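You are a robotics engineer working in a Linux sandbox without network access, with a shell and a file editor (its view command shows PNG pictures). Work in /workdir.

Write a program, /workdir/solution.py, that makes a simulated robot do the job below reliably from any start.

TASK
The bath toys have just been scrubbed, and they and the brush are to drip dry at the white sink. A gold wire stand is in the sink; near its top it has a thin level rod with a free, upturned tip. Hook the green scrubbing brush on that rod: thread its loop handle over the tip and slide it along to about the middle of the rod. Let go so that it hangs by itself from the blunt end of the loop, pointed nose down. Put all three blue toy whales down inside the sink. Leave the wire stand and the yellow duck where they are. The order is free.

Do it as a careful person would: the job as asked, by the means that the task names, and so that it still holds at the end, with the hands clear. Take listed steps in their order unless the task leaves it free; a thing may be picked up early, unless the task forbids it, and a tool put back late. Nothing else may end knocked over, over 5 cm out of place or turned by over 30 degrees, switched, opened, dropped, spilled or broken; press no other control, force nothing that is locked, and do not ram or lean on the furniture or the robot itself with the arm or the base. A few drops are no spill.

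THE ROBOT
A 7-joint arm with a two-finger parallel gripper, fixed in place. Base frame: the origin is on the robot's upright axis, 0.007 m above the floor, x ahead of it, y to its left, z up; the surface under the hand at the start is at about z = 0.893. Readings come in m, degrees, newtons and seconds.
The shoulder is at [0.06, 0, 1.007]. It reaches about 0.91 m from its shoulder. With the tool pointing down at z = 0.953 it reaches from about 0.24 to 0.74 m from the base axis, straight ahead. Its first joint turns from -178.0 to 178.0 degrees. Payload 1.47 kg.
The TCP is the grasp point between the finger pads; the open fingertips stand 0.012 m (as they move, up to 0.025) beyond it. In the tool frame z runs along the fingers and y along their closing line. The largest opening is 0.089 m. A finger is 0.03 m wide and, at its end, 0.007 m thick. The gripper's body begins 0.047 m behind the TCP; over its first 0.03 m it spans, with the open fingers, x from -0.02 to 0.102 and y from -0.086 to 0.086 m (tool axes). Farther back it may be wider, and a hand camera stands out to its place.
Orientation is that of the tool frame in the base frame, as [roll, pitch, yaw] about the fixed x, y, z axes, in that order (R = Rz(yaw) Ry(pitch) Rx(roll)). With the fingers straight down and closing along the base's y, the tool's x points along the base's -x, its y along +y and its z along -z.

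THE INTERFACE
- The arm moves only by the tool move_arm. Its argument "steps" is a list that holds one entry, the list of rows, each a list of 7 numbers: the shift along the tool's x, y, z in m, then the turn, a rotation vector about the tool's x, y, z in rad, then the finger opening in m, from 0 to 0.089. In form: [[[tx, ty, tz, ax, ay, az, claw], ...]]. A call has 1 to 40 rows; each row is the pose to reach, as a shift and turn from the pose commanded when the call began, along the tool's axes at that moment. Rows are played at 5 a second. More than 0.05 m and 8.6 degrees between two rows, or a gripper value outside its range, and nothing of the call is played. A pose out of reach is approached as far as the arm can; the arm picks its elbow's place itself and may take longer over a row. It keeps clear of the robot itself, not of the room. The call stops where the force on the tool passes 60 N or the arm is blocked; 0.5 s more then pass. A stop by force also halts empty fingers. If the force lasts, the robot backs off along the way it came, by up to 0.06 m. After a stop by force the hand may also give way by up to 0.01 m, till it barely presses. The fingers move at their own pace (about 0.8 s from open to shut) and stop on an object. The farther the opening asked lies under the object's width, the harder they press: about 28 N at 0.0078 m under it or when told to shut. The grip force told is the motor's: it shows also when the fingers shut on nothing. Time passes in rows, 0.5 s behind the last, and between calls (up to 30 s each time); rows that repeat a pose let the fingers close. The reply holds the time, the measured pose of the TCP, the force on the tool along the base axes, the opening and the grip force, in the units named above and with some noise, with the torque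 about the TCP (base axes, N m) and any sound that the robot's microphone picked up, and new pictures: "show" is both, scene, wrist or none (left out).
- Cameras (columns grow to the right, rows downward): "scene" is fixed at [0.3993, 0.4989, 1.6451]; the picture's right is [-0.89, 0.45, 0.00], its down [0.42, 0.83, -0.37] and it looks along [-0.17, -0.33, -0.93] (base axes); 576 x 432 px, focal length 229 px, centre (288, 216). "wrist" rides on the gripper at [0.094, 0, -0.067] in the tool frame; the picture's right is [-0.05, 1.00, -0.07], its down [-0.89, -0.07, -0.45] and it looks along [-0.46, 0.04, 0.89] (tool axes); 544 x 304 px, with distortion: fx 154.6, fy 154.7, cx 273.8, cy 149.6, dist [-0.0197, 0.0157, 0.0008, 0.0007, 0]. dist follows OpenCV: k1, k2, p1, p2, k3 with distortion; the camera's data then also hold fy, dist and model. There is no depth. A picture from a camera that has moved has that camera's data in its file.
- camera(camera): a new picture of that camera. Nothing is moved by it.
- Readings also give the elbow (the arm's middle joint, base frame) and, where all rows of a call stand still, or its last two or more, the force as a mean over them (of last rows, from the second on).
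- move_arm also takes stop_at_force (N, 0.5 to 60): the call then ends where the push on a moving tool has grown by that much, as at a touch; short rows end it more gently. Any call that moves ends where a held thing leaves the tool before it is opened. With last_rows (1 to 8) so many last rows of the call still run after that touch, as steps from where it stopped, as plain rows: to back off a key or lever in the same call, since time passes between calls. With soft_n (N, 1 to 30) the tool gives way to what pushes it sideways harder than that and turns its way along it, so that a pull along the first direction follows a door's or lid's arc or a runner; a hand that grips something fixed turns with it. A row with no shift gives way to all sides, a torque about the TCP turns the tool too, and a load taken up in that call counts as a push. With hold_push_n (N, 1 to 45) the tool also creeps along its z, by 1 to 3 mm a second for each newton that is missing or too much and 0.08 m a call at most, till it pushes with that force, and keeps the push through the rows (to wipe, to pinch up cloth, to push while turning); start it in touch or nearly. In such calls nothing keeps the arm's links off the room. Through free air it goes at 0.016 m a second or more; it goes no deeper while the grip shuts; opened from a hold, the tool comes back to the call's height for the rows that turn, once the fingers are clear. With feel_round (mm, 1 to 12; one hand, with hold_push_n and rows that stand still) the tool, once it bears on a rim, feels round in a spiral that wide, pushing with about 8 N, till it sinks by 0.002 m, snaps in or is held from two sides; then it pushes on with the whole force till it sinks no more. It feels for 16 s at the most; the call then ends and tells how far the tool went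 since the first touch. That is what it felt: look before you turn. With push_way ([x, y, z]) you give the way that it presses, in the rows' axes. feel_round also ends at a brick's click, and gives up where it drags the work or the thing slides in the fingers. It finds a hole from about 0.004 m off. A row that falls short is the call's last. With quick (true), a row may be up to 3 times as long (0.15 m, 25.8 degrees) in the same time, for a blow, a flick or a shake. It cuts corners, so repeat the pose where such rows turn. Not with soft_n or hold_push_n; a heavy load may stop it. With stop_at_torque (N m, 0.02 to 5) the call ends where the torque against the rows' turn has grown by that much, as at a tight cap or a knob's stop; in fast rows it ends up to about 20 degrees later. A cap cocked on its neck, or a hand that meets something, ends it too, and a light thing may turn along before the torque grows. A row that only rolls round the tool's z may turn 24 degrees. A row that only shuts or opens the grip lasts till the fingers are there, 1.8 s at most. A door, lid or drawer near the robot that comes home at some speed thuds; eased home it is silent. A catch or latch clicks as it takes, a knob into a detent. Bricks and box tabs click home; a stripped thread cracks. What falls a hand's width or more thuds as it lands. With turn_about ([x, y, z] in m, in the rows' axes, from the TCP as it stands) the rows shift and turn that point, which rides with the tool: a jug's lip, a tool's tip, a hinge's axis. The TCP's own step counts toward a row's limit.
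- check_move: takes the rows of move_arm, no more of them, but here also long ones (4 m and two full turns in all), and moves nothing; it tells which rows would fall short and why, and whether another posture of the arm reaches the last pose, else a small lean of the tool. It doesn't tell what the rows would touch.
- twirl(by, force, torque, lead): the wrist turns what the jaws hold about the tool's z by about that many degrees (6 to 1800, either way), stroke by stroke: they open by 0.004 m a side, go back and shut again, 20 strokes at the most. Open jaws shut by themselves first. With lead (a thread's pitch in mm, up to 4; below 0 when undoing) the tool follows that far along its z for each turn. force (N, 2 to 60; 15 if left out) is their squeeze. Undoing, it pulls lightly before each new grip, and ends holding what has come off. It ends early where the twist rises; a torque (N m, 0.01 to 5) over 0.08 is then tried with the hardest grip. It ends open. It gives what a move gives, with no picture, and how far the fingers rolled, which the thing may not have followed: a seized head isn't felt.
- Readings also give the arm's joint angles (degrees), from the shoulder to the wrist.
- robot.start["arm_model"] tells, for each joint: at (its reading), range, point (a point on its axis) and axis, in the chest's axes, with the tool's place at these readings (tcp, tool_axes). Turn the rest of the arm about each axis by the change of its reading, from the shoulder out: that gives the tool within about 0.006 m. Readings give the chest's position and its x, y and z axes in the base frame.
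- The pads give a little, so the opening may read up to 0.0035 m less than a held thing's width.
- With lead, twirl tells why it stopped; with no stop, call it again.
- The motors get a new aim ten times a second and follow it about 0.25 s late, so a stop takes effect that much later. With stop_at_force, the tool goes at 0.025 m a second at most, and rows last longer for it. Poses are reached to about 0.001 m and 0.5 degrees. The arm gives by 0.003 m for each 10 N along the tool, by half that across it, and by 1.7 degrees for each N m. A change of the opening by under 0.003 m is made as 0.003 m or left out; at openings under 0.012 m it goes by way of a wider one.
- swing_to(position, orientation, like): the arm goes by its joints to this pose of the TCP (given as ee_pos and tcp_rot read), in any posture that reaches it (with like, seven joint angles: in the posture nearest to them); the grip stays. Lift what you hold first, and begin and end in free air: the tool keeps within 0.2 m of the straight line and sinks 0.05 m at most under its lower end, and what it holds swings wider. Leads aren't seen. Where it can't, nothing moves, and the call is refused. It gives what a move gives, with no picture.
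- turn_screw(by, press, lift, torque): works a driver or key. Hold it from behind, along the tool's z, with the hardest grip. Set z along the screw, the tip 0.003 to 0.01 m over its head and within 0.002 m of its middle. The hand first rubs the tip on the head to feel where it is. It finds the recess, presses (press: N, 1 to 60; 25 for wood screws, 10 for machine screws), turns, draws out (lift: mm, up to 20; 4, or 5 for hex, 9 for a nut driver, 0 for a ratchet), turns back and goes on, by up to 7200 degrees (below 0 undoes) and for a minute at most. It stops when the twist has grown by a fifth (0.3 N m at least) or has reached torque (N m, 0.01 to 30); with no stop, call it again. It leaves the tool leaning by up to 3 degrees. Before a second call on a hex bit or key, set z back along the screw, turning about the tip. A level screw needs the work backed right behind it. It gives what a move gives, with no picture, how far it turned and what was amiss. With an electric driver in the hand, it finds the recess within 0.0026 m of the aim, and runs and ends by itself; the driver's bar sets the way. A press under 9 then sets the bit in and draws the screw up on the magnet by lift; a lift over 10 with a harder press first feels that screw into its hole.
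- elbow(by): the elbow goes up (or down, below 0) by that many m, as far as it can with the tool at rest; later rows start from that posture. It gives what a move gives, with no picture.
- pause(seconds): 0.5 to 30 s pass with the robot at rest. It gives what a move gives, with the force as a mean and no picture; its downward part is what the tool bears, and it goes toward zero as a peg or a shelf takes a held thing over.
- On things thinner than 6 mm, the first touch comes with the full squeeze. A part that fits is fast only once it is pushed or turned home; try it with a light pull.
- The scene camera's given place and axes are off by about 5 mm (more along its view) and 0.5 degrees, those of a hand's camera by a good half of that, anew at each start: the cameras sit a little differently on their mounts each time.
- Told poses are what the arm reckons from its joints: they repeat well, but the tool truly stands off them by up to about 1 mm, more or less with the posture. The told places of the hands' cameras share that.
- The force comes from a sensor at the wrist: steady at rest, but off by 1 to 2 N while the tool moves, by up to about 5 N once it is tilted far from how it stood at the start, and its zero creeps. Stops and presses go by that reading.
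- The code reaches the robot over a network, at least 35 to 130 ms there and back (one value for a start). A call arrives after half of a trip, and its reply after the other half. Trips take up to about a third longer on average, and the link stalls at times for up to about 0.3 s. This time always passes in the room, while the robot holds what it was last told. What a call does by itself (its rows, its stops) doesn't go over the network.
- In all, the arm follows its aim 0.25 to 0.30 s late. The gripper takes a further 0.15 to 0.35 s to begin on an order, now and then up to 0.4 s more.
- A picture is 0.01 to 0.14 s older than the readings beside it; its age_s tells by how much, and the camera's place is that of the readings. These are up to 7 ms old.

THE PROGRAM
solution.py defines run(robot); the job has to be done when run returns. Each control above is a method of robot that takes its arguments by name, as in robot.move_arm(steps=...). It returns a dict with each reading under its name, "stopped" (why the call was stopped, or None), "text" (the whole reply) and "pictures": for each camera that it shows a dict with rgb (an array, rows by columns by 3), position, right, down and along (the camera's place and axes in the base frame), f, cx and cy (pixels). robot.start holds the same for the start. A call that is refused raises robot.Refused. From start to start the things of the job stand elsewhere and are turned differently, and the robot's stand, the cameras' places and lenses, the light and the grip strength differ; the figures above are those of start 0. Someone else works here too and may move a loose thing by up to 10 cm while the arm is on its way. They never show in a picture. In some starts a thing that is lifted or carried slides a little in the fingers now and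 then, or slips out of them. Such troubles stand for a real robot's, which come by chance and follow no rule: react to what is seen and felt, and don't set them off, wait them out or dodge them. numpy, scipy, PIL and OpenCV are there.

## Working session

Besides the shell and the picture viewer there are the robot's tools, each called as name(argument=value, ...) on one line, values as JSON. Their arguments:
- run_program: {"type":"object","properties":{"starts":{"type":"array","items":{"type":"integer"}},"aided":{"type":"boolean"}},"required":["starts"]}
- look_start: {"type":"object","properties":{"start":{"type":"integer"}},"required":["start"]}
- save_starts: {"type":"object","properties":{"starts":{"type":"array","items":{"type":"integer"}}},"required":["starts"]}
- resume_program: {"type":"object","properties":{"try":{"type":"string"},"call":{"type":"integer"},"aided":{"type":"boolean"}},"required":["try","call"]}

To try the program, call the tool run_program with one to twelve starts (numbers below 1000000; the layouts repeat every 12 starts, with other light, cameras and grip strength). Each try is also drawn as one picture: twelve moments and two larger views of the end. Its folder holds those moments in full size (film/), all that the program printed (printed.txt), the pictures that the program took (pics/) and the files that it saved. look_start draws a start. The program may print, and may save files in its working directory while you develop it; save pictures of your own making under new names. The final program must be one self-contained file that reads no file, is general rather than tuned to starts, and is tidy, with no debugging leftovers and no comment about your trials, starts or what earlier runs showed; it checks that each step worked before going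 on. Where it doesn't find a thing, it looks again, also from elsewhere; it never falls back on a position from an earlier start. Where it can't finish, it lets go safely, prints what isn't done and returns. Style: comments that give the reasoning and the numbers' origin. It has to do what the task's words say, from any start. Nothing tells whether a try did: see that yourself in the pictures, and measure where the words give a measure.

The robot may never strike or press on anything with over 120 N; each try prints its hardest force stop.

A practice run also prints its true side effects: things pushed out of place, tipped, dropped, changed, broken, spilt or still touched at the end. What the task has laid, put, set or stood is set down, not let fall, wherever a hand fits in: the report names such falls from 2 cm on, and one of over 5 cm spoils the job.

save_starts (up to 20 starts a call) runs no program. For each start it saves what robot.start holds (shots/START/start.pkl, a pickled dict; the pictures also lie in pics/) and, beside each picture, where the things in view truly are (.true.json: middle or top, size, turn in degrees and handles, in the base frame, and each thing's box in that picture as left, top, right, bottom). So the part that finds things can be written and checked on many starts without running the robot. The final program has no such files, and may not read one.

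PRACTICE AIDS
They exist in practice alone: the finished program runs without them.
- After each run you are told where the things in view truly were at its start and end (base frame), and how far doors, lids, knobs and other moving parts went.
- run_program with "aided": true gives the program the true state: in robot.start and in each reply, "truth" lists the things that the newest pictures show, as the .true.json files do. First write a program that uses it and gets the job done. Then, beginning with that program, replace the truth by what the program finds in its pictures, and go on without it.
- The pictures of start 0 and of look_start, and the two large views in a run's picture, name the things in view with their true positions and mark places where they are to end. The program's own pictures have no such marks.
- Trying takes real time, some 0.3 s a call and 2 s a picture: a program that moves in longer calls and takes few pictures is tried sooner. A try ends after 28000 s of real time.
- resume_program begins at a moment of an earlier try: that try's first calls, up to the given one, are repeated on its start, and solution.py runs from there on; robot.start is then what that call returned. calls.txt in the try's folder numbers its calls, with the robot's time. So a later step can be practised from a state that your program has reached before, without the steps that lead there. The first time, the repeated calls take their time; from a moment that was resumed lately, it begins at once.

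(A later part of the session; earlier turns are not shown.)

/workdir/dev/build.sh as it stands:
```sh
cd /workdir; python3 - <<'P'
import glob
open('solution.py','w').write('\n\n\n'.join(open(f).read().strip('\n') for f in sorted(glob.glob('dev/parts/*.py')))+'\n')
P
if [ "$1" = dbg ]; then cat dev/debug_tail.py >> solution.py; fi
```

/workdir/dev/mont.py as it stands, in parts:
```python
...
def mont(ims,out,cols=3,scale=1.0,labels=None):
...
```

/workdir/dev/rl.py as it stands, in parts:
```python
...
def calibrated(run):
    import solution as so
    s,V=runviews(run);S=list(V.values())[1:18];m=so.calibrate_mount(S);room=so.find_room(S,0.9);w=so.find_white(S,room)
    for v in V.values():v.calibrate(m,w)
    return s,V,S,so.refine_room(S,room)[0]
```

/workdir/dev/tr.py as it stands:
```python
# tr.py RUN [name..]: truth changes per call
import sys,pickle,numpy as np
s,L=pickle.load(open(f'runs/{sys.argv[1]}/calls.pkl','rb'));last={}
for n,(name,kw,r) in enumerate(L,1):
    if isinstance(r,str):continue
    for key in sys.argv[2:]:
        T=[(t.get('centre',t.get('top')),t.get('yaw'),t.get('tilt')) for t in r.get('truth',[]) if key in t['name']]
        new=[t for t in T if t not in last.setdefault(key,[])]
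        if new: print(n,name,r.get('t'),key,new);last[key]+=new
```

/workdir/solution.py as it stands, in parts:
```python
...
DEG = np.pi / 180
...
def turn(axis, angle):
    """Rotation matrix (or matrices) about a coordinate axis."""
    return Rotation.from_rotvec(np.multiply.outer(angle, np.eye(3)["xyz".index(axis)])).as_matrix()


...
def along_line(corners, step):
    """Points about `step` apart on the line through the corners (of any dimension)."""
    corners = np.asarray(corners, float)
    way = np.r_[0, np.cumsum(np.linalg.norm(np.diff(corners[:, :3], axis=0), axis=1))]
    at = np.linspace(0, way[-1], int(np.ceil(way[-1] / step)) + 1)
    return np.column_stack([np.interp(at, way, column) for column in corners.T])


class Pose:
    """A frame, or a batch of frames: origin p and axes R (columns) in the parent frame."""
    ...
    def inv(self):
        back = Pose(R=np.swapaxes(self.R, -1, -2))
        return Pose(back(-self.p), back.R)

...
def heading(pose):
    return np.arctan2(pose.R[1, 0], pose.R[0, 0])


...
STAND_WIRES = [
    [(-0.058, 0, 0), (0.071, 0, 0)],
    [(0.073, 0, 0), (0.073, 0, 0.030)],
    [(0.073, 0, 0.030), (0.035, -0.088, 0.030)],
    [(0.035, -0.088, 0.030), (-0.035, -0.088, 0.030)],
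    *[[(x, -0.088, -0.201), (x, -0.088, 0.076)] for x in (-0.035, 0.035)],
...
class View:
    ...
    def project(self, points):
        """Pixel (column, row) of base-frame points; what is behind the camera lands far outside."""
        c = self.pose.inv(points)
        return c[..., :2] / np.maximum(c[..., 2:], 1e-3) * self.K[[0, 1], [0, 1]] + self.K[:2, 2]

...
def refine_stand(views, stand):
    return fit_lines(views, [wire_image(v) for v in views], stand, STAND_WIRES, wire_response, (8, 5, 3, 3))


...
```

run_program(starts=[24,25,26,27,28,29,30,31,32,33,34,35], aided=true)

```text
start 24: the program ran to its end; ended at 244 s after 163 calls; force stops 0; side effects: none; picture: runs/016_start24/film.png
truly, at the start (base frame, m): scrubbing brush middle [0.359, 0.14, 0.935], turned 82.0 degrees; roll stand arm top [0.518, -0.125, 1.078], turned -86.0 degrees; toy whale middle [0.351, 0.616, 0.918], turned -67.0 degrees; utility sink middle [0.653, -0.251, 0.423], turned -83.0 degrees; toy whale middle [0.548, 0.222, 0.918], turned 127.0 degrees; toy whale middle [0.527, 0.497, 0.918], turned -70.0 degrees; tap spout middle [0.815, -0.232, 1.123], turned to 0.0 degrees (shut 0.0, open 60.0)
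truly, at the end (base frame, m): scrubbing brush middle [0.518, -0.117, 1.023], turned 93.0 degrees; roll stand arm top [0.518, -0.123, 1.078], turned -86.0 degrees; toy whale middle [0.639, -0.394, 0.568], turned -170.0 degrees; utility sink middle [0.653, -0.251, 0.423], turned -83.0 degrees; toy whale middle [0.563, -0.392, 0.568], turned -4.0 degrees; toy whale middle [0.486, -0.408, 0.568], turned 101.0 degrees; tap spout middle [0.815, -0.232, 1.123], turned to 0.0 degrees (shut 0.0, open 60.0)
truly, parts that move: tap spout turns from 0 (shut) to 60 (open) degrees: 0 at the start, 0 to 0 on the way, 0 at the end; shower gel bottle flip lid turns from 0 (shut) to 150 (open) degrees: -0 at the start, -0 to -0 on the way, -0 at the end; hot tap turns from 0 (shut) to 85 (open) degrees: 0 at the start, 0 to 0 on the way, 0 at the end; hand soap pump slides from 0 (shut) to 12 (open) mm: -0 at the start, -0 to -0 on the way, -0 at the end; cold tap turns from 0 (shut) to 85 (open) degrees: -0 at the start, -0 to -0 on the way, -0 at the end; second counter drawer slides from 0 (shut) to 390 (open) mm: 0 at the start, 0 to 0 on the way, 0 at the end
The brush hangs on the rod and the whales are in the sink.

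start 25: the program ran to its end; ended at 254 s after 164 calls; force stops 0; side effects: none; picture: runs/016_start25/film.png
truly, at the start (base frame, m): scrubbing brush middle [0.601, 0.104, 0.944], turned 93.0 degrees; roll stand arm top [0.542, -0.164, 1.086], turned -71.0 degrees; toy whale middle [0.511, 0.395, 0.928], turned 117.0 degrees; utility sink middle [0.693, -0.304, 0.432], turned -87.0 degrees; toy whale middle [0.531, 0.242, 0.928], turned 12.0 degrees; toy whale middle [0.575, 0.54, 0.928], turned 95.0 degrees; proofer cap middle [0.687, 0.415, 1.072], turned 151.0 degrees; proofer can middle [0.687, 0.415, 0.991], turned 151.0 degrees; rubber duck middle [0.405, 0.557, 0.923], turned 93.0 degrees; laundry capsule middle [0.752, 0.253, 0.916], turned 86.0 degrees; capsule tub middle [0.753, 0.23, 0.928], turned -87.0 degrees; laundry capsule middle [0.75, 0.296, 0.916], turned 89.0 degrees; laundry capsule middle [0.754, 0.21, 0.916], turned 94.0 degrees; laundry capsule middle [0.756, 0.167, 0.916], turned 98.0 degrees; lid middle [0.765, 0.485, 1.115], turned -105.0 degrees
truly, at the end (base frame, m): scrubbing brush middle [0.544, -0.157, 1.032], turned 107.0 degrees; roll stand arm top [0.542, -0.164, 1.086], turned -71.0 degrees; toy whale middle [0.491, -0.401, 0.576], turned 105.0 degrees; utility sink middle [0.693, -0.304, 0.432], turned -87.0 degrees; toy whale middle [0.594, -0.405, 0.578], turned -37.0 degrees; toy whale middle [0.562, -0.476, 0.578], turned -76.0 degrees; tap spout middle [0.855, -0.296, 1.132], turned to 0.0 degrees (shut 0.0, open 60.0); measuring jug middle [0.703, -0.754, 0.976], turned -147.0 degrees
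truly, parts that move: tap spout turns from 0 (shut) to 60 (open) degrees: 0 at the start, 0 to 0 on the way, 0 at the end; hand soap pump slides from 0 (shut) to 12 (open) mm: -0 at the start, -0 to -0 on the way, -0 at the end; hot tap turns from 0 (shut) to 85 (open) degrees: 0 at the start, 0 to 0 on the way, 0 at the end; travel wash bottle flip lid turns from 0 (shut) to 150 (open) degrees: -0 at the start, -0 to -0 on the way, -0 at the end; cold tap turns from 0 (shut) to 85 (open) degrees: -0 at the start, -0 to -0 on the way, -0 at the end; second counter drawer slides from 0 (shut) to 390 (open) mm: 0 at the start, 0 to 0 on the way, 0 at the end
The brush hangs on the rod and the whales are in the sink.

start 26: the program ran to its end; ended at 299 s after 204 calls; force stops 0; side effects: none; picture: runs/016_start26/film.png
truly, at the start (base frame, m): scrubbing brush middle [0.47, 0.209, 0.94], turned 138.0 degrees; roll stand arm top [0.5, -0.152, 1.082], turned -72.0 degrees; toy whale middle [0.296, 0.299, 0.923], turned 132.0 degrees; utility sink middle [0.644, -0.264, 0.428], turned -85.0 degrees; toy whale middle [0.427, 0.402, 0.923], turned 49.0 degrees; toy whale middle [0.529, 0.422, 0.923], turned 94.0 degrees
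truly, at the end (base frame, m): scrubbing brush middle [0.499, -0.147, 1.028], turned 106.0 degrees; roll stand arm top [0.5, -0.152, 1.082], turned -72.0 degrees; toy whale middle [0.599, -0.38, 0.573], turned -41.0 degrees; utility sink middle [0.644, -0.264, 0.428], turned -85.0 degrees; toy whale middle [0.499, -0.416, 0.573], turned 59.0 degrees; toy whale middle [0.536, -0.353, 0.573], turned -65.0 degrees; tap spout middle [0.806, -0.249, 1.128], turned to 0.0 degrees (shut 0.0, open 60.0)
truly, parts that move: tap spout turns from 0 (shut) to 60 (open) degrees: 0 at the start, 0 to 0 on the way, 0 at the end; hand soap pump slides from 0 (shut) to 12 (open) mm: -0 at the start, -0 to -0 on the way, -0 at the end; hot tap turns from 0 (shut) to 85 (open) degrees: 0 at the start, 0 to 0 on the way, 0 at the end; cold tap turns from 0 (shut) to 85 (open) degrees: -0 at the start, -0 to -0 on the way, -0 at the end
Looking again: the brush is not where it was.
The brush hangs on the rod and the whales are in the sink.

start 27: the program ran to its end; ended at 257 s after 162 calls; force stops 0; side effects: none; picture: runs/016_start27/film.png
truly, at the start (base frame, m): scrubbing brush middle [0.466, 0.088, 0.932], turned -72.0 degrees; roll stand arm top [0.474, -0.139, 1.075], turned -72.0 degrees; toy whale middle [0.327, 0.159, 0.915], turned 123.0 degrees; utility sink middle [0.617, -0.28, 0.42], turned -92.0 degrees; toy whale middle [0.328, 0.599, 0.915], turned 112.0 degrees; toy whale middle [0.539, 0.388, 0.915], turned -123.0 degrees; tap spout middle [0.78, -0.286, 1.12], turned to 0.0 degrees (shut 0.0, open 60.0)
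truly, at the end (base frame, m): scrubbing brush middle [0.471, -0.134, 1.02], turned 109.0 degrees; roll stand arm top [0.474, -0.139, 1.075], turned -72.0 degrees; toy whale middle [0.514, -0.381, 0.565], turned 159.0 degrees; utility sink middle [0.617, -0.28, 0.42], turned -92.0 degrees; toy whale middle [0.445, -0.379, 0.565], turned -60.0 degrees; toy whale middle [0.577, -0.413, 0.565], turned -163.0 degrees; tap spout middle [0.78, -0.286, 1.12], turned to 0.0 degrees (shut 0.0, open 60.0)
truly, parts that move: tap spout turns from 0 (shut) to 60 (open) degrees: 0 at the start, 0 to 0 on the way, 0 at the end; hot tap turns from 0 (shut) to 85 (open) degrees: 0 at the start, 0 to 0 on the way, 0 at the end; sun lotion bottle flip lid turns from 0 (shut) to 150 (open) degrees: -0 at the start, -0 to -0 on the way, -0 at the end
The brush hangs on the rod and the whales are in the sink.

start 28: the program ran to its end; ended at 436 s after 286 calls; force stops 0; side effects: none; picture: runs/016_start28/film.png
truly, at the start (base frame, m): scrubbing brush middle [0.621, -0.04, 0.937], turned -49.0 degrees; roll stand arm top [0.351, -0.458, 1.08], turned -118.0 degrees; toy whale middle [0.573, 0.142, 0.92], turned -107.0 degrees; utility sink middle [0.365, -0.639, 0.425], turned -129.0 degrees; toy whale middle [0.842, -0.095, 0.92], turned 53.0 degrees; toy whale middle [0.776, 0.087, 0.92], turned 7.0 degrees
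truly, at the end (base frame, m): scrubbing brush middle [0.356, -0.452, 1.025], turned 60.0 degrees; roll stand arm top [0.352, -0.457, 1.08], turned -118.0 degrees; toy whale middle [0.232, -0.67, 0.57], turned 130.0 degrees; utility sink middle [0.365, -0.639, 0.425], turned -129.0 degrees; toy whale middle [0.126, -0.634, 0.569], turned 104.0 degrees; toy whale middle [0.2, -0.595, 0.57], turned 62.0 degrees; tap spout middle [0.491, -0.742, 1.125], turned to 0.0 degrees (shut 0.0, open 60.0)
truly, parts that move: tap spout turns from 0 (shut) to 60 (open) degrees: 0 at the start, 0 to 0 on the way, 0 at the end; hand soap pump slides from 0 (shut) to 12 (open) mm: -0 at the start, -0 to -0 on the way, -0 at the end; second counter drawer slides from 0 (shut) to 390 (open) mm: 0 at the start, 0 to 0 on the way, 0 at the end; hot tap turns from 0 (shut) to 85 (open) degrees: 0 at the start, 0 to 0 on the way, 0 at the end
Looking again: the wire stand is not where it was.
Looking again: the wire stand is not where it was.
The brush hangs on the rod and the whales are in the sink.

start 29: the program ran to its end; ended at 239 s after 158 calls; force stops 0; side effects: none; picture: runs/016_start29/film.png
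truly, at the start (base frame, m): scrubbing brush middle [0.515, 0.052, 0.94], turned 15.0 degrees; roll stand arm top [0.517, -0.186, 1.083], turned -105.0 degrees; toy whale middle [0.517, 0.391, 0.921], turned -95.0 degrees; utility sink middle [0.64, -0.326, 0.428], turned -94.0 degrees; toy whale middle [0.48, 0.312, 0.921], turned -101.0 degrees; toy whale middle [0.339, 0.228, 0.921], turned -168.0 degrees; air freshener cap middle [0.451, 0.542, 1.12], turned -28.0 degrees; rubber duck middle [0.442, 0.403, 0.918], turned 86.0 degrees; air freshener can middle [0.451, 0.542, 1.013], turned -28.0 degrees
truly, at the end (base frame, m): scrubbing brush middle [0.52, -0.179, 1.028], turned 73.0 degrees; roll stand arm top [0.518, -0.184, 1.083], turned -105.0 degrees; toy whale middle [0.601, -0.416, 0.571], turned 151.0 degrees; utility sink middle [0.64, -0.326, 0.428], turned -94.0 degrees; toy whale middle [0.487, -0.463, 0.571], turned -22.0 degrees; toy whale middle [0.533, -0.375, 0.571], turned -166.0 degrees; tap spout middle [0.802, -0.336, 1.128], turned to 0.0 degrees (shut 0.0, open 60.0)
truly, parts that move: tap spout turns from 0 (shut) to 60 (open) degrees: 0 at the start, 0 to 0 on the way, 0 at the end; hot tap turns from 0 (shut) to 85 (open) degrees: 0 at the start, 0 to 0 on the way, 0 at the end; cold tap turns from 0 (shut) to 85 (open) degrees: -0 at the start, -0 to -0 on the way, -0 at the end; hand soap pump slides from 0 (shut) to 12 (open) mm: -0 at the start, -0 to -0 on the way, -0 at the end; saline bottle flip lid turns from 0 (shut) to 150 (open) degrees: -0 at the start, -0 to -0 on the way, -0 at the end
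The brush hangs on the rod and the whales are in the sink.

start 30: the program ran to its end; ended at 243 s after 160 calls; force stops 0; side effects: none; picture: runs/016_start30/film.png
truly, at the start (base frame, m): scrubbing brush middle [0.426, 0.064, 0.951], turned -75.0 degrees; roll stand arm top [0.536, -0.178, 1.094], turned -76.0 degrees; toy whale middle [0.564, 0.324, 0.935], turned -116.0 degrees; utility sink middle [0.683, -0.313, 0.439], turned -90.0 degrees; toy whale middle [0.601, 0.21, 0.935], turned -123.0 degrees; toy whale middle [0.6, 0.127, 0.935], turned -177.0 degrees
truly, at the end (base frame, m): scrubbing brush middle [0.535, -0.173, 1.039], turned 103.0 degrees; roll stand arm top [0.536, -0.178, 1.094], turned -76.0 degrees; toy whale middle [0.528, -0.484, 0.585], turned 116.0 degrees; utility sink middle [0.683, -0.313, 0.439], turned -90.0 degrees; toy whale middle [0.533, -0.332, 0.585], turned -139.0 degrees; toy whale middle [0.582, -0.406, 0.585], turned 108.0 degrees; tap spout middle [0.846, -0.311, 1.139], turned to 0.0 degrees (shut 0.0, open 60.0)
truly, parts that move: tap spout turns from 0 (shut) to 60 (open) degrees: 0 at the start, 0 to 0 on the way, 0 at the end; hot tap turns from 0 (shut) to 85 (open) degrees: 0 at the start, 0 to 0 on the way, 0 at the end; cold tap turns from 0 (shut) to 85 (open) degrees: -0 at the start, -0 to -0 on the way, -0 at the end; second counter drawer slides from 0 (shut) to 390 (open) mm: 0 at the start, 0 to 0 on the way, 0 at the end
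The brush hangs on the rod and the whales are in the sink.

start 31: the program ran to its end; ended at 240 s after 163 calls; force stops 0; side effects: none; picture: runs/016_start31/film.png
truly, at the start (base frame, m): scrubbing brush middle [0.299, 0.433, 0.944], turned -27.0 degrees; roll stand arm top [0.505, 0.235, 1.087], turned -44.0 degrees; toy whale middle [0.203, 0.645, 0.928], turned 106.0 degrees; utility sink middle [0.703, 0.21, 0.432], turned -51.0 degrees; toy whale middle [0.169, 0.843, 0.928], turned -20.0 degrees; toy whale middle [0.108, 0.726, 0.928], turned 164.0 degrees
truly, at the end (base frame, m): scrubbing brush middle [0.501, 0.241, 1.032], turned 135.0 degrees; roll stand arm top [0.505, 0.235, 1.087], turned -44.0 degrees; toy whale middle [0.72, 0.025, 0.578], turned 107.0 degrees; utility sink middle [0.703, 0.21, 0.432], turned -51.0 degrees; toy whale middle [0.645, -0.05, 0.578], turned 172.0 degrees; toy whale middle [0.74, 0.101, 0.578], turned 118.0 degrees; tap spout middle [0.83, 0.312, 1.132], turned to 0.0 degrees (shut 0.0, open 60.0)
truly, parts that move: tap spout turns from 0 (shut) to 60 (open) degrees: 0 at the start, 0 to 0 on the way, 0 at the end; shampoo bottle flip lid turns from 0 (shut) to 150 (open) degrees: -0 at the start, -0 to -0 on the way, -0 at the end; hot tap turns from 0 (shut) to 85 (open) degrees: 0 at the start, 0 to 0 on the way, 0 at the end; hand soap pump slides from 0 (shut) to 12 (open) mm: -0 at the start, -0 to -0 on the way, -0 at the end; cold tap turns from 0 (shut) to 85 (open) degrees: -0 at the start, -0 to -0 on the way, -0 at the end; second counter drawer slides from 0 (shut) to 390 (open) mm: 0 at the start, 0 to 0 on the way, 0 at the end
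The brush hangs on the rod and the whales are in the sink.

start 32: the program ran to its end; ended at 308 s after 202 calls; force stops 0; side effects: none; picture: runs/016_start32/film.png
truly, at the start (base frame, m): scrubbing brush middle [0.573, 0.051, 0.947], turned 38.0 degrees; roll stand arm top [0.478, -0.162, 1.089], turned -88.0 degrees; toy whale middle [0.514, 0.364, 0.929], turned -96.0 degrees; utility sink middle [0.608, -0.325, 0.435], turned -95.0 degrees; toy whale middle [0.578, 0.503, 0.929], turned 11.0 degrees; toy whale middle [0.634, 0.304, 0.929], turned 0.0 degrees; rubber duck middle [0.447, 0.581, 0.926], turned 85.0 degrees
truly, at the end (base frame, m): scrubbing brush middle [0.478, -0.156, 1.034], turned 89.0 degrees; toy whale middle [0.499, -0.444, 0.579], turned 62.0 degrees; utility sink middle [0.608, -0.325, 0.435], turned -95.0 degrees; toy whale middle [0.493, -0.342, 0.579], turned 52.0 degrees; toy whale middle [0.594, -0.405, 0.579], turned -25.0 degrees; tap spout middle [0.77, -0.34, 1.135], turned to 0.0 degrees (shut 0.0, open 60.0)
truly, parts that move: tap spout turns from 0 (shut) to 60 (open) degrees: 0 at the start, 0 to 0 on the way, 0 at the end; hand soap pump slides from 0 (shut) to 12 (open) mm: -0 at the start, -0 to -0 on the way, -0 at the end; hot tap turns from 0 (shut) to 85 (open) degrees: 0 at the start, 0 to 0 on the way, 0 at the end; cold tap turns from 0 (shut) to 85 (open) degrees: -0 at the start, -0 to -0 on the way, -0 at the end; serum bottle flip lid turns from 0 (shut) to 150 (open) degrees: -0 at the start, -0 to -0 on the way, -0 at the end
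Looking again: the arm was stopped (the held thing left the tool; the commanded pose is now the measured one).
The brush hangs on the rod and the whales are in the sink.

start 33: the program ran to its end; ended at 249 s after 164 calls; force stops 0; side effects: none; picture: runs/016_start33/film.png
truly, at the start (base frame, m): scrubbing brush middle [0.443, 0.229, 0.933], turned 145.0 degrees; roll stand arm top [0.485, -0.191, 1.075], turned -85.0 degrees; toy whale middle [0.546, 0.496, 0.917], turned -95.0 degrees; utility sink middle [0.613, -0.355, 0.421], turned -96.0 degrees; toy whale middle [0.582, 0.355, 0.917], turned -85.0 degrees; toy whale middle [0.405, 0.471, 0.917], turned -125.0 degrees
truly, at the end (base frame, m): scrubbing brush middle [0.484, -0.186, 1.021], turned 95.0 degrees; roll stand arm top [0.485, -0.191, 1.075], turned -85.0 degrees; toy whale middle [0.525, -0.506, 0.567], turned 94.0 degrees; utility sink middle [0.613, -0.355, 0.421], turned -96.0 degrees; toy whale middle [0.581, -0.431, 0.567], turned -37.0 degrees; toy whale middle [0.477, -0.436, 0.567], turned 2.0 degrees; tap spout middle [0.775, -0.372, 1.121], turned to 0.0 degrees (shut 0.0, open 60.0); measuring jug middle [0.552, -0.8, 0.965], turned -156.0 degrees
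truly, parts that move: hand soap pump slides from 0 (shut) to 12 (open) mm: -0 at the start, -0 to -0 on the way, -0 at the end; shower gel bottle flip lid turns from 0 (shut) to 150 (open) degrees: -0 at the start, -0 to -0 on the way, -0 at the end; tap spout turns from 0 (shut) to 60 (open) degrees: 0 at the start, 0 to 0 on the way, 0 at the end; hot tap turns from 0 (shut) to 85 (open) degrees: 0 at the start, 0 to 0 on the way, 0 at the end; cold tap turns from 0 (shut) to 85 (open) degrees: -0 at the start, -0 to -0 on the way, -0 at the end; second counter drawer slides from 0 (shut) to 390 (open) mm: 0 at the start, 0 to 0 on the way, 0 at the end
The brush hangs on the rod and the whales are in the sink.

start 34: the program ran to its end; ended at 340 s after 168 calls; force stops 0; side effects: none; picture: runs/016_start34/film.png
truly, at the start (base frame, m): scrubbing brush middle [0.539, -0.026, 0.937], turned 155.0 degrees; roll stand arm top [0.467, -0.403, 1.08], turned -103.0 degrees; toy whale middle [0.334, 0.102, 0.918], turned 91.0 degrees; utility sink middle [0.579, -0.549, 0.426], turned -96.0 degrees; toy whale middle [0.565, 0.318, 0.918], turned 78.0 degrees; toy whale middle [0.686, 0.355, 0.918], turned -2.0 degrees; sun lotion bottle flip lid middle [0.468, 0.204, 0.992], turned to -0.0 degrees (shut 0.0, open 150.0); sun lotion bottle middle [0.468, 0.204, 0.942], turned -9.0 degrees
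truly, at the end (base frame, m): scrubbing brush middle [0.47, -0.398, 1.025], turned 77.0 degrees; roll stand arm top [0.467, -0.403, 1.08], turned -103.0 degrees; toy whale middle [0.359, -0.667, 0.566], turned 104.0 degrees; utility sink middle [0.579, -0.549, 0.426], turned -96.0 degrees; toy whale middle [0.362, -0.619, 0.567], turned 116.0 degrees; toy whale middle [0.402, -0.558, 0.568], turned 101.0 degrees; tap spout middle [0.74, -0.567, 1.126], turned to 0.0 degrees (shut 0.0, open 60.0)
truly, parts that move: sun lotion bottle flip lid turns from 0 (shut) to 150 (open) degrees: -0 at the start, -0 to -0 on the way, -0 at the end; tap spout turns from 0 (shut) to 60 (open) degrees: 0 at the start, 0 to 0 on the way, 0 at the end; hot tap turns from 0 (shut) to 85 (open) degrees: 0 at the start, 0 to 0 on the way, 0 at the end; washing machine soap drawer slides from 0 (shut) to 200 (open) mm: 0 at the start, 0 to 0 on the way, 0 at the end; washing machine program dial turns from 0 (shut) to 315 (open) degrees: -0 at the start, -0 to -0 on the way, -0 at the end; tumble dryer start button slides from 0 (shut) to 2 (open) mm: -0 at the start, -0 to -0 on the way, -0 at the end; hand soap pump slides from 0 (shut) to 12 (open) mm: -0 at the start, -0 to -0 on the way, -0 at the end
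The brush hangs on the rod and the whales are in the sink.

start 35: the program ran to its end; ended at 245 s after 163 calls; force stops 0; side effects: none; picture: runs/016_start35/film.png
truly, at the start (base frame, m): scrubbing brush middle [0.616, 0.127, 0.948], turned 100.0 degrees; roll stand arm top [0.568, -0.148, 1.09], turned -81.0 degrees; toy whale middle [0.547, 0.25, 0.931], turned -155.0 degrees; utility sink middle [0.697, -0.275, 0.436], turned -88.0 degrees; toy whale middle [0.529, 0.4, 0.931], turned -21.0 degrees; toy whale middle [0.406, 0.267, 0.931], turned 123.0 degrees; shower gel bottle flip lid middle [0.458, 0.11, 1.093], turned to -0.0 degrees (shut 0.0, open 150.0); shower gel bottle middle [0.458, 0.11, 0.998], turned -153.0 degrees; self tan bottle flip lid middle [0.448, 0.602, 1.083], turned to -0.0 degrees (shut 0.0, open 150.0); rubber duck middle [0.422, 0.525, 0.926], turned 92.0 degrees; self tan bottle middle [0.448, 0.602, 0.993], turned -166.0 degrees
truly, at the end (base frame, m): scrubbing brush middle [0.566, -0.142, 1.036], turned 98.0 degrees; roll stand arm top [0.568, -0.148, 1.09], turned -81.0 degrees; toy whale middle [0.533, -0.391, 0.581], turned 144.0 degrees; utility sink middle [0.697, -0.275, 0.436], turned -88.0 degrees; toy whale middle [0.569, -0.459, 0.581], turned 147.0 degrees; toy whale middle [0.626, -0.376, 0.581], turned 101.0 degrees; tap spout middle [0.86, -0.269, 1.136], turned to 0.0 degrees (shut 0.0, open 60.0); measuring jug middle [0.701, -0.725, 0.98], turned -148.0 degrees
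truly, parts that move: shower gel bottle flip lid turns from 0 (shut) to 150 (open) degrees: -0 at the start, -0 to -0 on the way, -0 at the end; self tan bottle flip lid turns from 0 (shut) to 150 (open) degrees: -0 at the start, -0 to -0 on the way, -0 at the end; tap spout turns from 0 (shut) to 60 (open) degrees: 0 at the start, 0 to 0 on the way, 0 at the end; serum bottle flip lid turns from 0 (shut) to 150 (open) degrees: -0 at the start, -0 to -0 on the way, -0 at the end; hot tap turns from 0 (shut) to 85 (open) degrees: 0 at the start, 0 to 0 on the way, 0 at the end; cold tap turns from 0 (shut) to 85 (open) degrees: -0 at the start, -0 to -0 on the way, -0 at the end
The brush hangs on the rod and the whales are in the sink.
```

```bash
cd /workdir && rm -r dev/parts_012; cp -r dev/parts dev/parts_016; python3 dev/stats.py 016; grep -B9 "Looking again" runs/016_start28/log.txt | cut -c1-150; python3 dev/tr.py 016_start28 "stand arm"; grep -B6 "Looking again" runs/016_start32/log.txt | cut -c1-150;  python3 dev/tr.py 016_start32 brush | head -8
```

```text
016_start24 room[0 0 0] stand[1 1 0] sh 0.96/0.72 | hand 0.93 sh 0.73 tip 1 | rows 12,13,11,14 | w  look 0.88 set - | end 90,74,70,69
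016_start25 room[-1 -3 -5] stand[ 1 -2 -4] sh 0.93/0.79 | hand 0.91 sh 0.80 tip 4 | rows 10,10,10,9 | w  look 0.86 set - | end 90,61,59,57,36
016_start26 room[-1  0  3] stand[0 0 3] sh 0.96/0.80 | hand 0.90 sh 0.75 tip 2 | rows 13,11,13,11 | w  look 0.87 set - | end 90,77,74,72
016_start27 room[-1 -1  0] stand[ 0 -1  0] sh 0.96/0.72 | hand 0.95 sh 0.64 tip 2 | rows 11,13,12,9 | w  look 0.80 set - | end 89,77,71,71
016_start28 room[-2  1  0] stand[0 0 0] sh 0.94/0.70 | hand 0.87 sh 0.80 tip 12 | rows 15,12,12,11,13,8 | w  look 0.85 set - | end 90,62,61,58,26,25,24,17
016_start29 room[-1 -1  0] stand[ 1 -1 -1] sh 0.93/0.70 | hand 0.94 sh 0.76 tip 3 | rows 11,15,13,15 | w  look 0.80 set - | end 92,71,69,65
016_start30 room[ 0  0 -1] stand[ 0 -1 -2] sh 0.91/0.74 | hand 0.95 sh 0.74 tip 2 | rows 10,12,8,11 | w  look 0.77 set - | end 93,76,68,64
016_start31 room[-1  0 -5] stand[ 1  2 -6] sh 0.95/0.74 | hand 0.95 sh 0.80 tip 5 | rows 6,13,12,11 | w  look 0.87 set - | end 88,79,78,76
016_start32 room[-1  5  2] stand[0 1 1] sh 0.93/0.70 | hand 0.92 sh 0.78 tip 3 | rows 13,14,10,11 | w  look 0.68 set - | end 88,82,78,72
016_start33 room[ 0  1 -2] stand[ 0  0 -1] sh 0.96/0.77 | hand 0.93 sh 0.78 tip 1 | rows 8,11,11,11 | w  look 0.86 set - | end 90,77,77,66
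016_start34 room[-2 -1 -3] stand[ 0  0 -1] sh 0.93/0.75 | hand 0.93 sh 0.77 tip 3 | rows 10,16,15,14 | w  look 0.82 set - | end 88,61,60
016_start35 room[-2 -2  2] stand[-1  0  4] sh 0.94/0.73 | hand 0.93 sh 0.75 tip 3 | rows 12,12,13,10 | w  look 0.88 set - | end 88,76,67,59
   #57 t82 move_ p[ 0.262 -0.36   1.068] q[-43 -23   6 137 -55  69 103] F[-1.2, -0.3, -2.3] w0.0261  
   #58 t83 move_ p[ 0.263 -0.36   1.068] q[-43 -23   6 136 -55  69 103] F[-1.1, -0.4, -2.3] w0.0261  
 route [0.1s] 2 risk 0.00
   #59 t85 swing p[ 0.28  -0.314  1.181] q[-40 -26  12 122 -49  86  93] F[-1.7, 0.0, -2.4] w0.0261 dq [1 0 0 0 0 0 0] 
   #60 t90 swing p[ 0.614 -0.034  1.059] q[  -4    4    7  102  -19   61 -122] F[-0.7, -0.5, -0.9] w0.0261 dq [-7  0  8  0 -1  0  0] 
   #61 t92 move_ p[ 0.62  -0.041  1.004] q[  -5    5    6  110  -23   51 -118] F[-0.7, -0.4, -1.1] w0.0261  
   #62 t96 move_ p[ 0.621 -0.041  0.988] q[  -5    6    6  112  -25   49 -116] F[-0.7, -0.5, -1.0] w0.0261  stopped in row 15: the force on the tool c
   #63 t98 move_ p[ 0.621 -0.041  0.988] q[  -5    6    6  112  -25   49 -116] F[-0.7, -0.6, -0.1] w0.0600  
   #64 t99 move_ p[ 0.614 -0.033  1.058] q[  -4    4    7  103  -20   61 -121] F[-0.8, -0.4, -0.4] w0.0600  
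Looking again: the wire stand is not where it was.
--
   #191 t313 move_ p[ 0.264 -0.359  1.066] q[-42 -22   6 136 -55  70 104] F[-1.0, -0.3, -2.0] w0.0261  
 route [0.2s] 3 risk 0.00
   #192 t314 swing p[ 0.219 -0.407  1.17 ] q[-44 -25  -1 124 -55  72  87] F[-0.8, -0.4, -1.7] w0.0261 dq [0 0 0 0 0 0 0] 
   #193 t315 swing p[ 0.303 -0.348  1.296] q[-39 -15   9  95 -49  94  69] F[-1.0, -0.3, -1.9] w0.0261 dq [ 2  0 -1  0  0  0  0] 
   #194 t320 swing p[ 0.622 -0.042  1.058] q[ -13    5   14  101  -18   61 -124] F[-0.8, -0.7, -0.8] w0.0261 dq [-2  0  2  0  0  0  0] 
   #195 t323 move_ p[ 0.625 -0.048  1.005] q[ -13    5   13  111  -24   48 -120] F[-0.6, -0.5, -0.7] w0.0261  
   #196 t326 move_ p[ 0.627 -0.048  0.991] q[ -12    6   13  112  -26   47 -118] F[-0.7, -0.5, -0.2] w0.0261  stopped in row 13: the force on the tool
   #197 t328 move_ p[ 0.626 -0.048  0.991] q[ -12    6   13  112  -26   47 -118] F[-0.5, -0.5, 0.2] w0.0600  
   #198 t329 move_ p[ 0.622 -0.042  1.059] q[ -12    5   14  101  -18   60 -124] F[-0.2, -0.5, 0.0] w0.0600  
Looking again: the wire stand is not where it was.
1 camera None stand arm [([0.351, -0.458, 1.08], -118.0, None)]
254 move_arm 404.9 stand arm [([0.352, -0.457, 1.08], -118.0, None)]
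   #45 t62 move_ p[0.578 0.051 0.996] q[  8  -1  -6 118  15  50 135] F[-0.1, 0.2, 0.0] w0.0600  
 fit_outline [0.0s] brush [0.57  0.047 0.907] rpy[ 0  0 38] s1.00 m0.95 d[-2.1  0.2  0.6] a[-0.2 -0.  -0.3]
   #47 t64 move_ p[0.578 0.051 0.996] q[  8  -1  -6 118  15  50 135] F[-0.1, 0.7, 0.2] w0.0261  
   #48 t65 move_ p[0.572 0.047 1.069] q[  7  -4  -6 109  12  62 138] F[-0.1, 0.4, -1.8] w0.0261  
 route [0.2s] 2 risk 0.00
   #49 t67 swing p[0.522 0.006 1.132] q[  4 -14  -8 109  11  71 135] F[-0.1, 0.0, 0.8] w0.0000 dq [ 0  1  1  1  0 -3  0] the held thing left the tool;
Looking again: the arm was stopped (the held thing left the tool; the commanded pose is now the measured one).
1 camera None brush [([0.573, 0.051, 0.947], 38.0, 0)]
47 move_arm 63.6 brush [([0.574, 0.049, 0.947], 38.0, 0)]
48 move_arm 65.2 brush [([0.569, 0.044, 1.02], 38.0, 0)]
49 swing_to 66.7 brush [([0.544, 0.034, 0.947], 53.0, 0)]
90 move_arm 121.0 brush [([0.546, 0.033, 0.947], 53.0, 0)]
91 move_arm 122.6 brush [([0.539, 0.025, 1.022], 53.0, 0)]
92 swing_to 124.4 brush [([0.399, 0.012, 1.135], 53.0, 2)]
93 swing_to 126.5 brush [([0.354, -0.172, 1.062], 91.0, 64)]
```

```bash
cd /workdir && sh dev/build.sh; grep -E "refine_stand|fit_outline.*brush" runs/016_start28/log.txt | cut -c1-150 | sed -n '1p;6,11p;19,24p;30,38p'; cat > /tmp/a.py <<'E'
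import sys;sys.path[:0]=['/workdir','/workdir/dev']
from solution import *
from rl import *;from show import show;from mont import mont
s,V,S,room=calibrated('016_start28')
st=Pose((0.351,-0.458,1.08),turn('z',-28*DEG));ims=[]
for n in (52,54,56):
    v=V[n];f,sh=refine_stand([v],st);im=cv2.resize(v.rgb[:,:400,::-1],None,fx=1.6,fy=1.6,interpolation=cv2.INTER_CUBIC)
    for P,c in ((st,(255,0,255)),(f,(0,0,255))):
        for w in STAND_WIRES:
            for p in v.project(P(along_line(w,0.012))): cv2.circle(im,tuple(np.clip(p*1.6+.3,-99,9999).astype(int).tolist()),1,c,-1)
    ims.append(im);print(n,st.inv(f.p).round(4),(heading(f)-heading(st))/DEG,sh)
mont(ims,'v/m.png',3,1,[52,54,56])
E
python3 /tmp/a.py
```

```text
 refine_stand [0.1s] [ 0.351 -0.458  1.08 ] yaw -28.1 share 0.78
 fit_outline [0.0s] brush [ 0.219 -0.438  1.047] rpy[-4 78 58] s1.00 m0.92 d[-1.2  0.8 -0.8] a[-0.3  1.8 -0.8]
 refine_stand [0.0s] [ 0.351 -0.458  1.076] yaw -28.1 share 0.92
 fit_outline [0.0s] brush [ 0.221 -0.436  1.047] rpy[ 0 75 62] s1.00 m0.91 d[-1.2  0.2 -0.9] a[-0.5  0.9 -0.6]
 refine_stand [0.0s] [ 0.351 -0.458  1.076] yaw -28.2 share 0.94
 fit_outline [0.0s] brush [ 0.265 -0.46   1.049] rpy[ 3 78 64] s1.00 m0.90 d[-3.9  0.1 -0.3] a[-0.1  2.6 -0.1]
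 refine_stand [0.0s] [ 0.354 -0.47   1.059] yaw -28.6 share 0.80
 fit_outline [0.0s] brush [ 0.222 -0.436  1.046] rpy[-1 76 61] s1.00 m0.90 d[-0.2  0.8 -1. ] a[-0.2  1.4 -0.5]
 refine_stand [0.0s] [ 0.351 -0.459  1.076] yaw -28.0 share 0.89
 fit_outline [0.0s] brush [ 0.265 -0.46   1.05 ] rpy[-2 78 59] s1.00 m0.88 d[-3.7  1.2  0. ] a[-0.2  3.8 -1.1]
 refine_stand [0.0s] [ 0.354 -0.47   1.058] yaw -28.5 share 0.80
 refine_stand [0.1s] [ 0.351 -0.458  1.08 ] yaw -28.0 share 0.83
 fit_outline [0.0s] brush [ 0.627 -0.046  0.897] rpy[  0   0 -46] s1.00 m0.85 d[-0.6  1.   0.4] a[ 0.  -0.  -0.8]
 fit_outline [0.0s] brush [ 0.221 -0.436  1.051] rpy[ 2 76 65] s1.00 m0.92 d[-6.8 -0.2  1. ] a[-1.4  2.8 -0.8]
 refine_stand [0.0s] [ 0.351 -0.458  1.076] yaw -28.3 share 0.95
 fit_outline [0.0s] brush [ 0.266 -0.46   1.048] rpy[ 0 77 63] s1.00 m0.87 d[-7.4 -1.4  1.5] a[-1.8  4.3 -0.5]
 refine_stand [0.0s] [ 0.352 -0.459  1.074] yaw -28.2 share 0.86
 fit_outline [0.0s] brush [ 0.284 -0.474  1.044] rpy[-6 76 55] s1.00 m0.92 d[-6.5 -1.6 -2.2] a[-1.6  4.5 -2.3]
 refine_stand [0.0s] [ 0.351 -0.457  1.077] yaw -28.1 share 0.89
 fit_outline [0.0s] brush [ 0.331 -0.493  1.046] rpy[ 2 76 64] s1.00 m0.86 d[-4.8 -0.7 -1.4] a[-1.2  4.4 -2. ]
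 fit_outline [0.0s] brush [ 0.339 -0.484  1.018] rpy[-4 66 59] s1.00 m0.88 d[ 7.  -2.9  6.4] a[-1.7 -9.4 -1.2]
 refine_stand [0.1s] [ 0.351 -0.456  1.081] yaw -28.0 share 0.70Traceback (most recent call last):
  File "/tmp/a.py", line 7, in <module>
    v=V[n];f,sh=refine_stand([v],st);im=cv2.resize(v.rgb[:,:400,::-1],None,fx=1.6,fy=1.6,interpolation=cv2.INTER_CUBIC)
      ~^^^
KeyError: 52
```

```bash
cd /workdir && sed -i 's/for n in (52,54,56):/N=[n for n in V if 48<n<58]\nfor n in N:/; s/\[52,54,56\]/N/' /tmp/a.py && python3 /tmp/a.py; python3 dev/tr.py 016_start28 brush | tail -12; python3 dev/tr.py 016_start30 brush | tail -9
```

```text
51 [ 0.0006 -0.0004 -0.0044] -0.06889779102696823 0.9365079365079365
53 [ 0.0006 -0.0003 -0.0044] -0.007206571842470859 0.9230769230769231
55 [ 0.0085 -0.0087 -0.0211] -0.5715951238399145 0.7254901960784313
240 move_arm 386.1 brush [([0.622, -0.04, 1.012], -46.0, 0)]
241 swing_to 391.1 brush [([0.25, -0.426, 1.248], 64.0, 76)]
242 swing_to 392.2 brush [([0.24, -0.439, 1.158], 63.0, 76)]
243 swing_to 393.5 brush [([0.24, -0.4, 1.052], 63.0, 76)]
245 move_arm 394.4 brush [([0.241, -0.399, 1.051], 68.0, 73)]
247 move_arm 397.1 brush [([0.284, -0.423, 1.048], 65.0, 73)]
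249 move_arm 398.8 brush [([0.305, -0.434, 1.047], 65.0, 72)]
251 move_arm 401.5 brush [([0.351, -0.455, 1.05], 70.0, 72)]
253 move_arm 402.9 brush [([0.354, -0.45, 1.033], 68.0, 72)]
254 move_arm 404.9 brush [([0.354, -0.451, 1.026], 68.0, 72)]
255 move_arm 406.7 brush [([0.356, -0.452, 1.025], 59.0, 64)]
256 move_arm 408.9 brush [([0.356, -0.452, 1.025], 60.0, 64)]
53 move_arm 77.2 brush [([0.414, -0.206, 1.069], 108.0, 69)]
54 camera None brush [([0.413, -0.206, 1.069], 108.0, 69)]
55 move_arm 80.0 brush [([0.462, -0.194, 1.068], 107.0, 69)]
57 move_arm 81.7 brush [([0.485, -0.188, 1.069], 105.0, 69)]
59 move_arm 84.5 brush [([0.536, -0.175, 1.068], 107.0, 70)]
60 camera None brush [([0.535, -0.174, 1.068], 107.0, 70)]
61 move_arm 86.0 brush [([0.533, -0.169, 1.051], 106.0, 70)]
62 move_arm 88.7 brush [([0.533, -0.17, 1.041], 107.0, 71)]
63 move_arm 90.5 brush [([0.535, -0.173, 1.039], 103.0, 65)]
```

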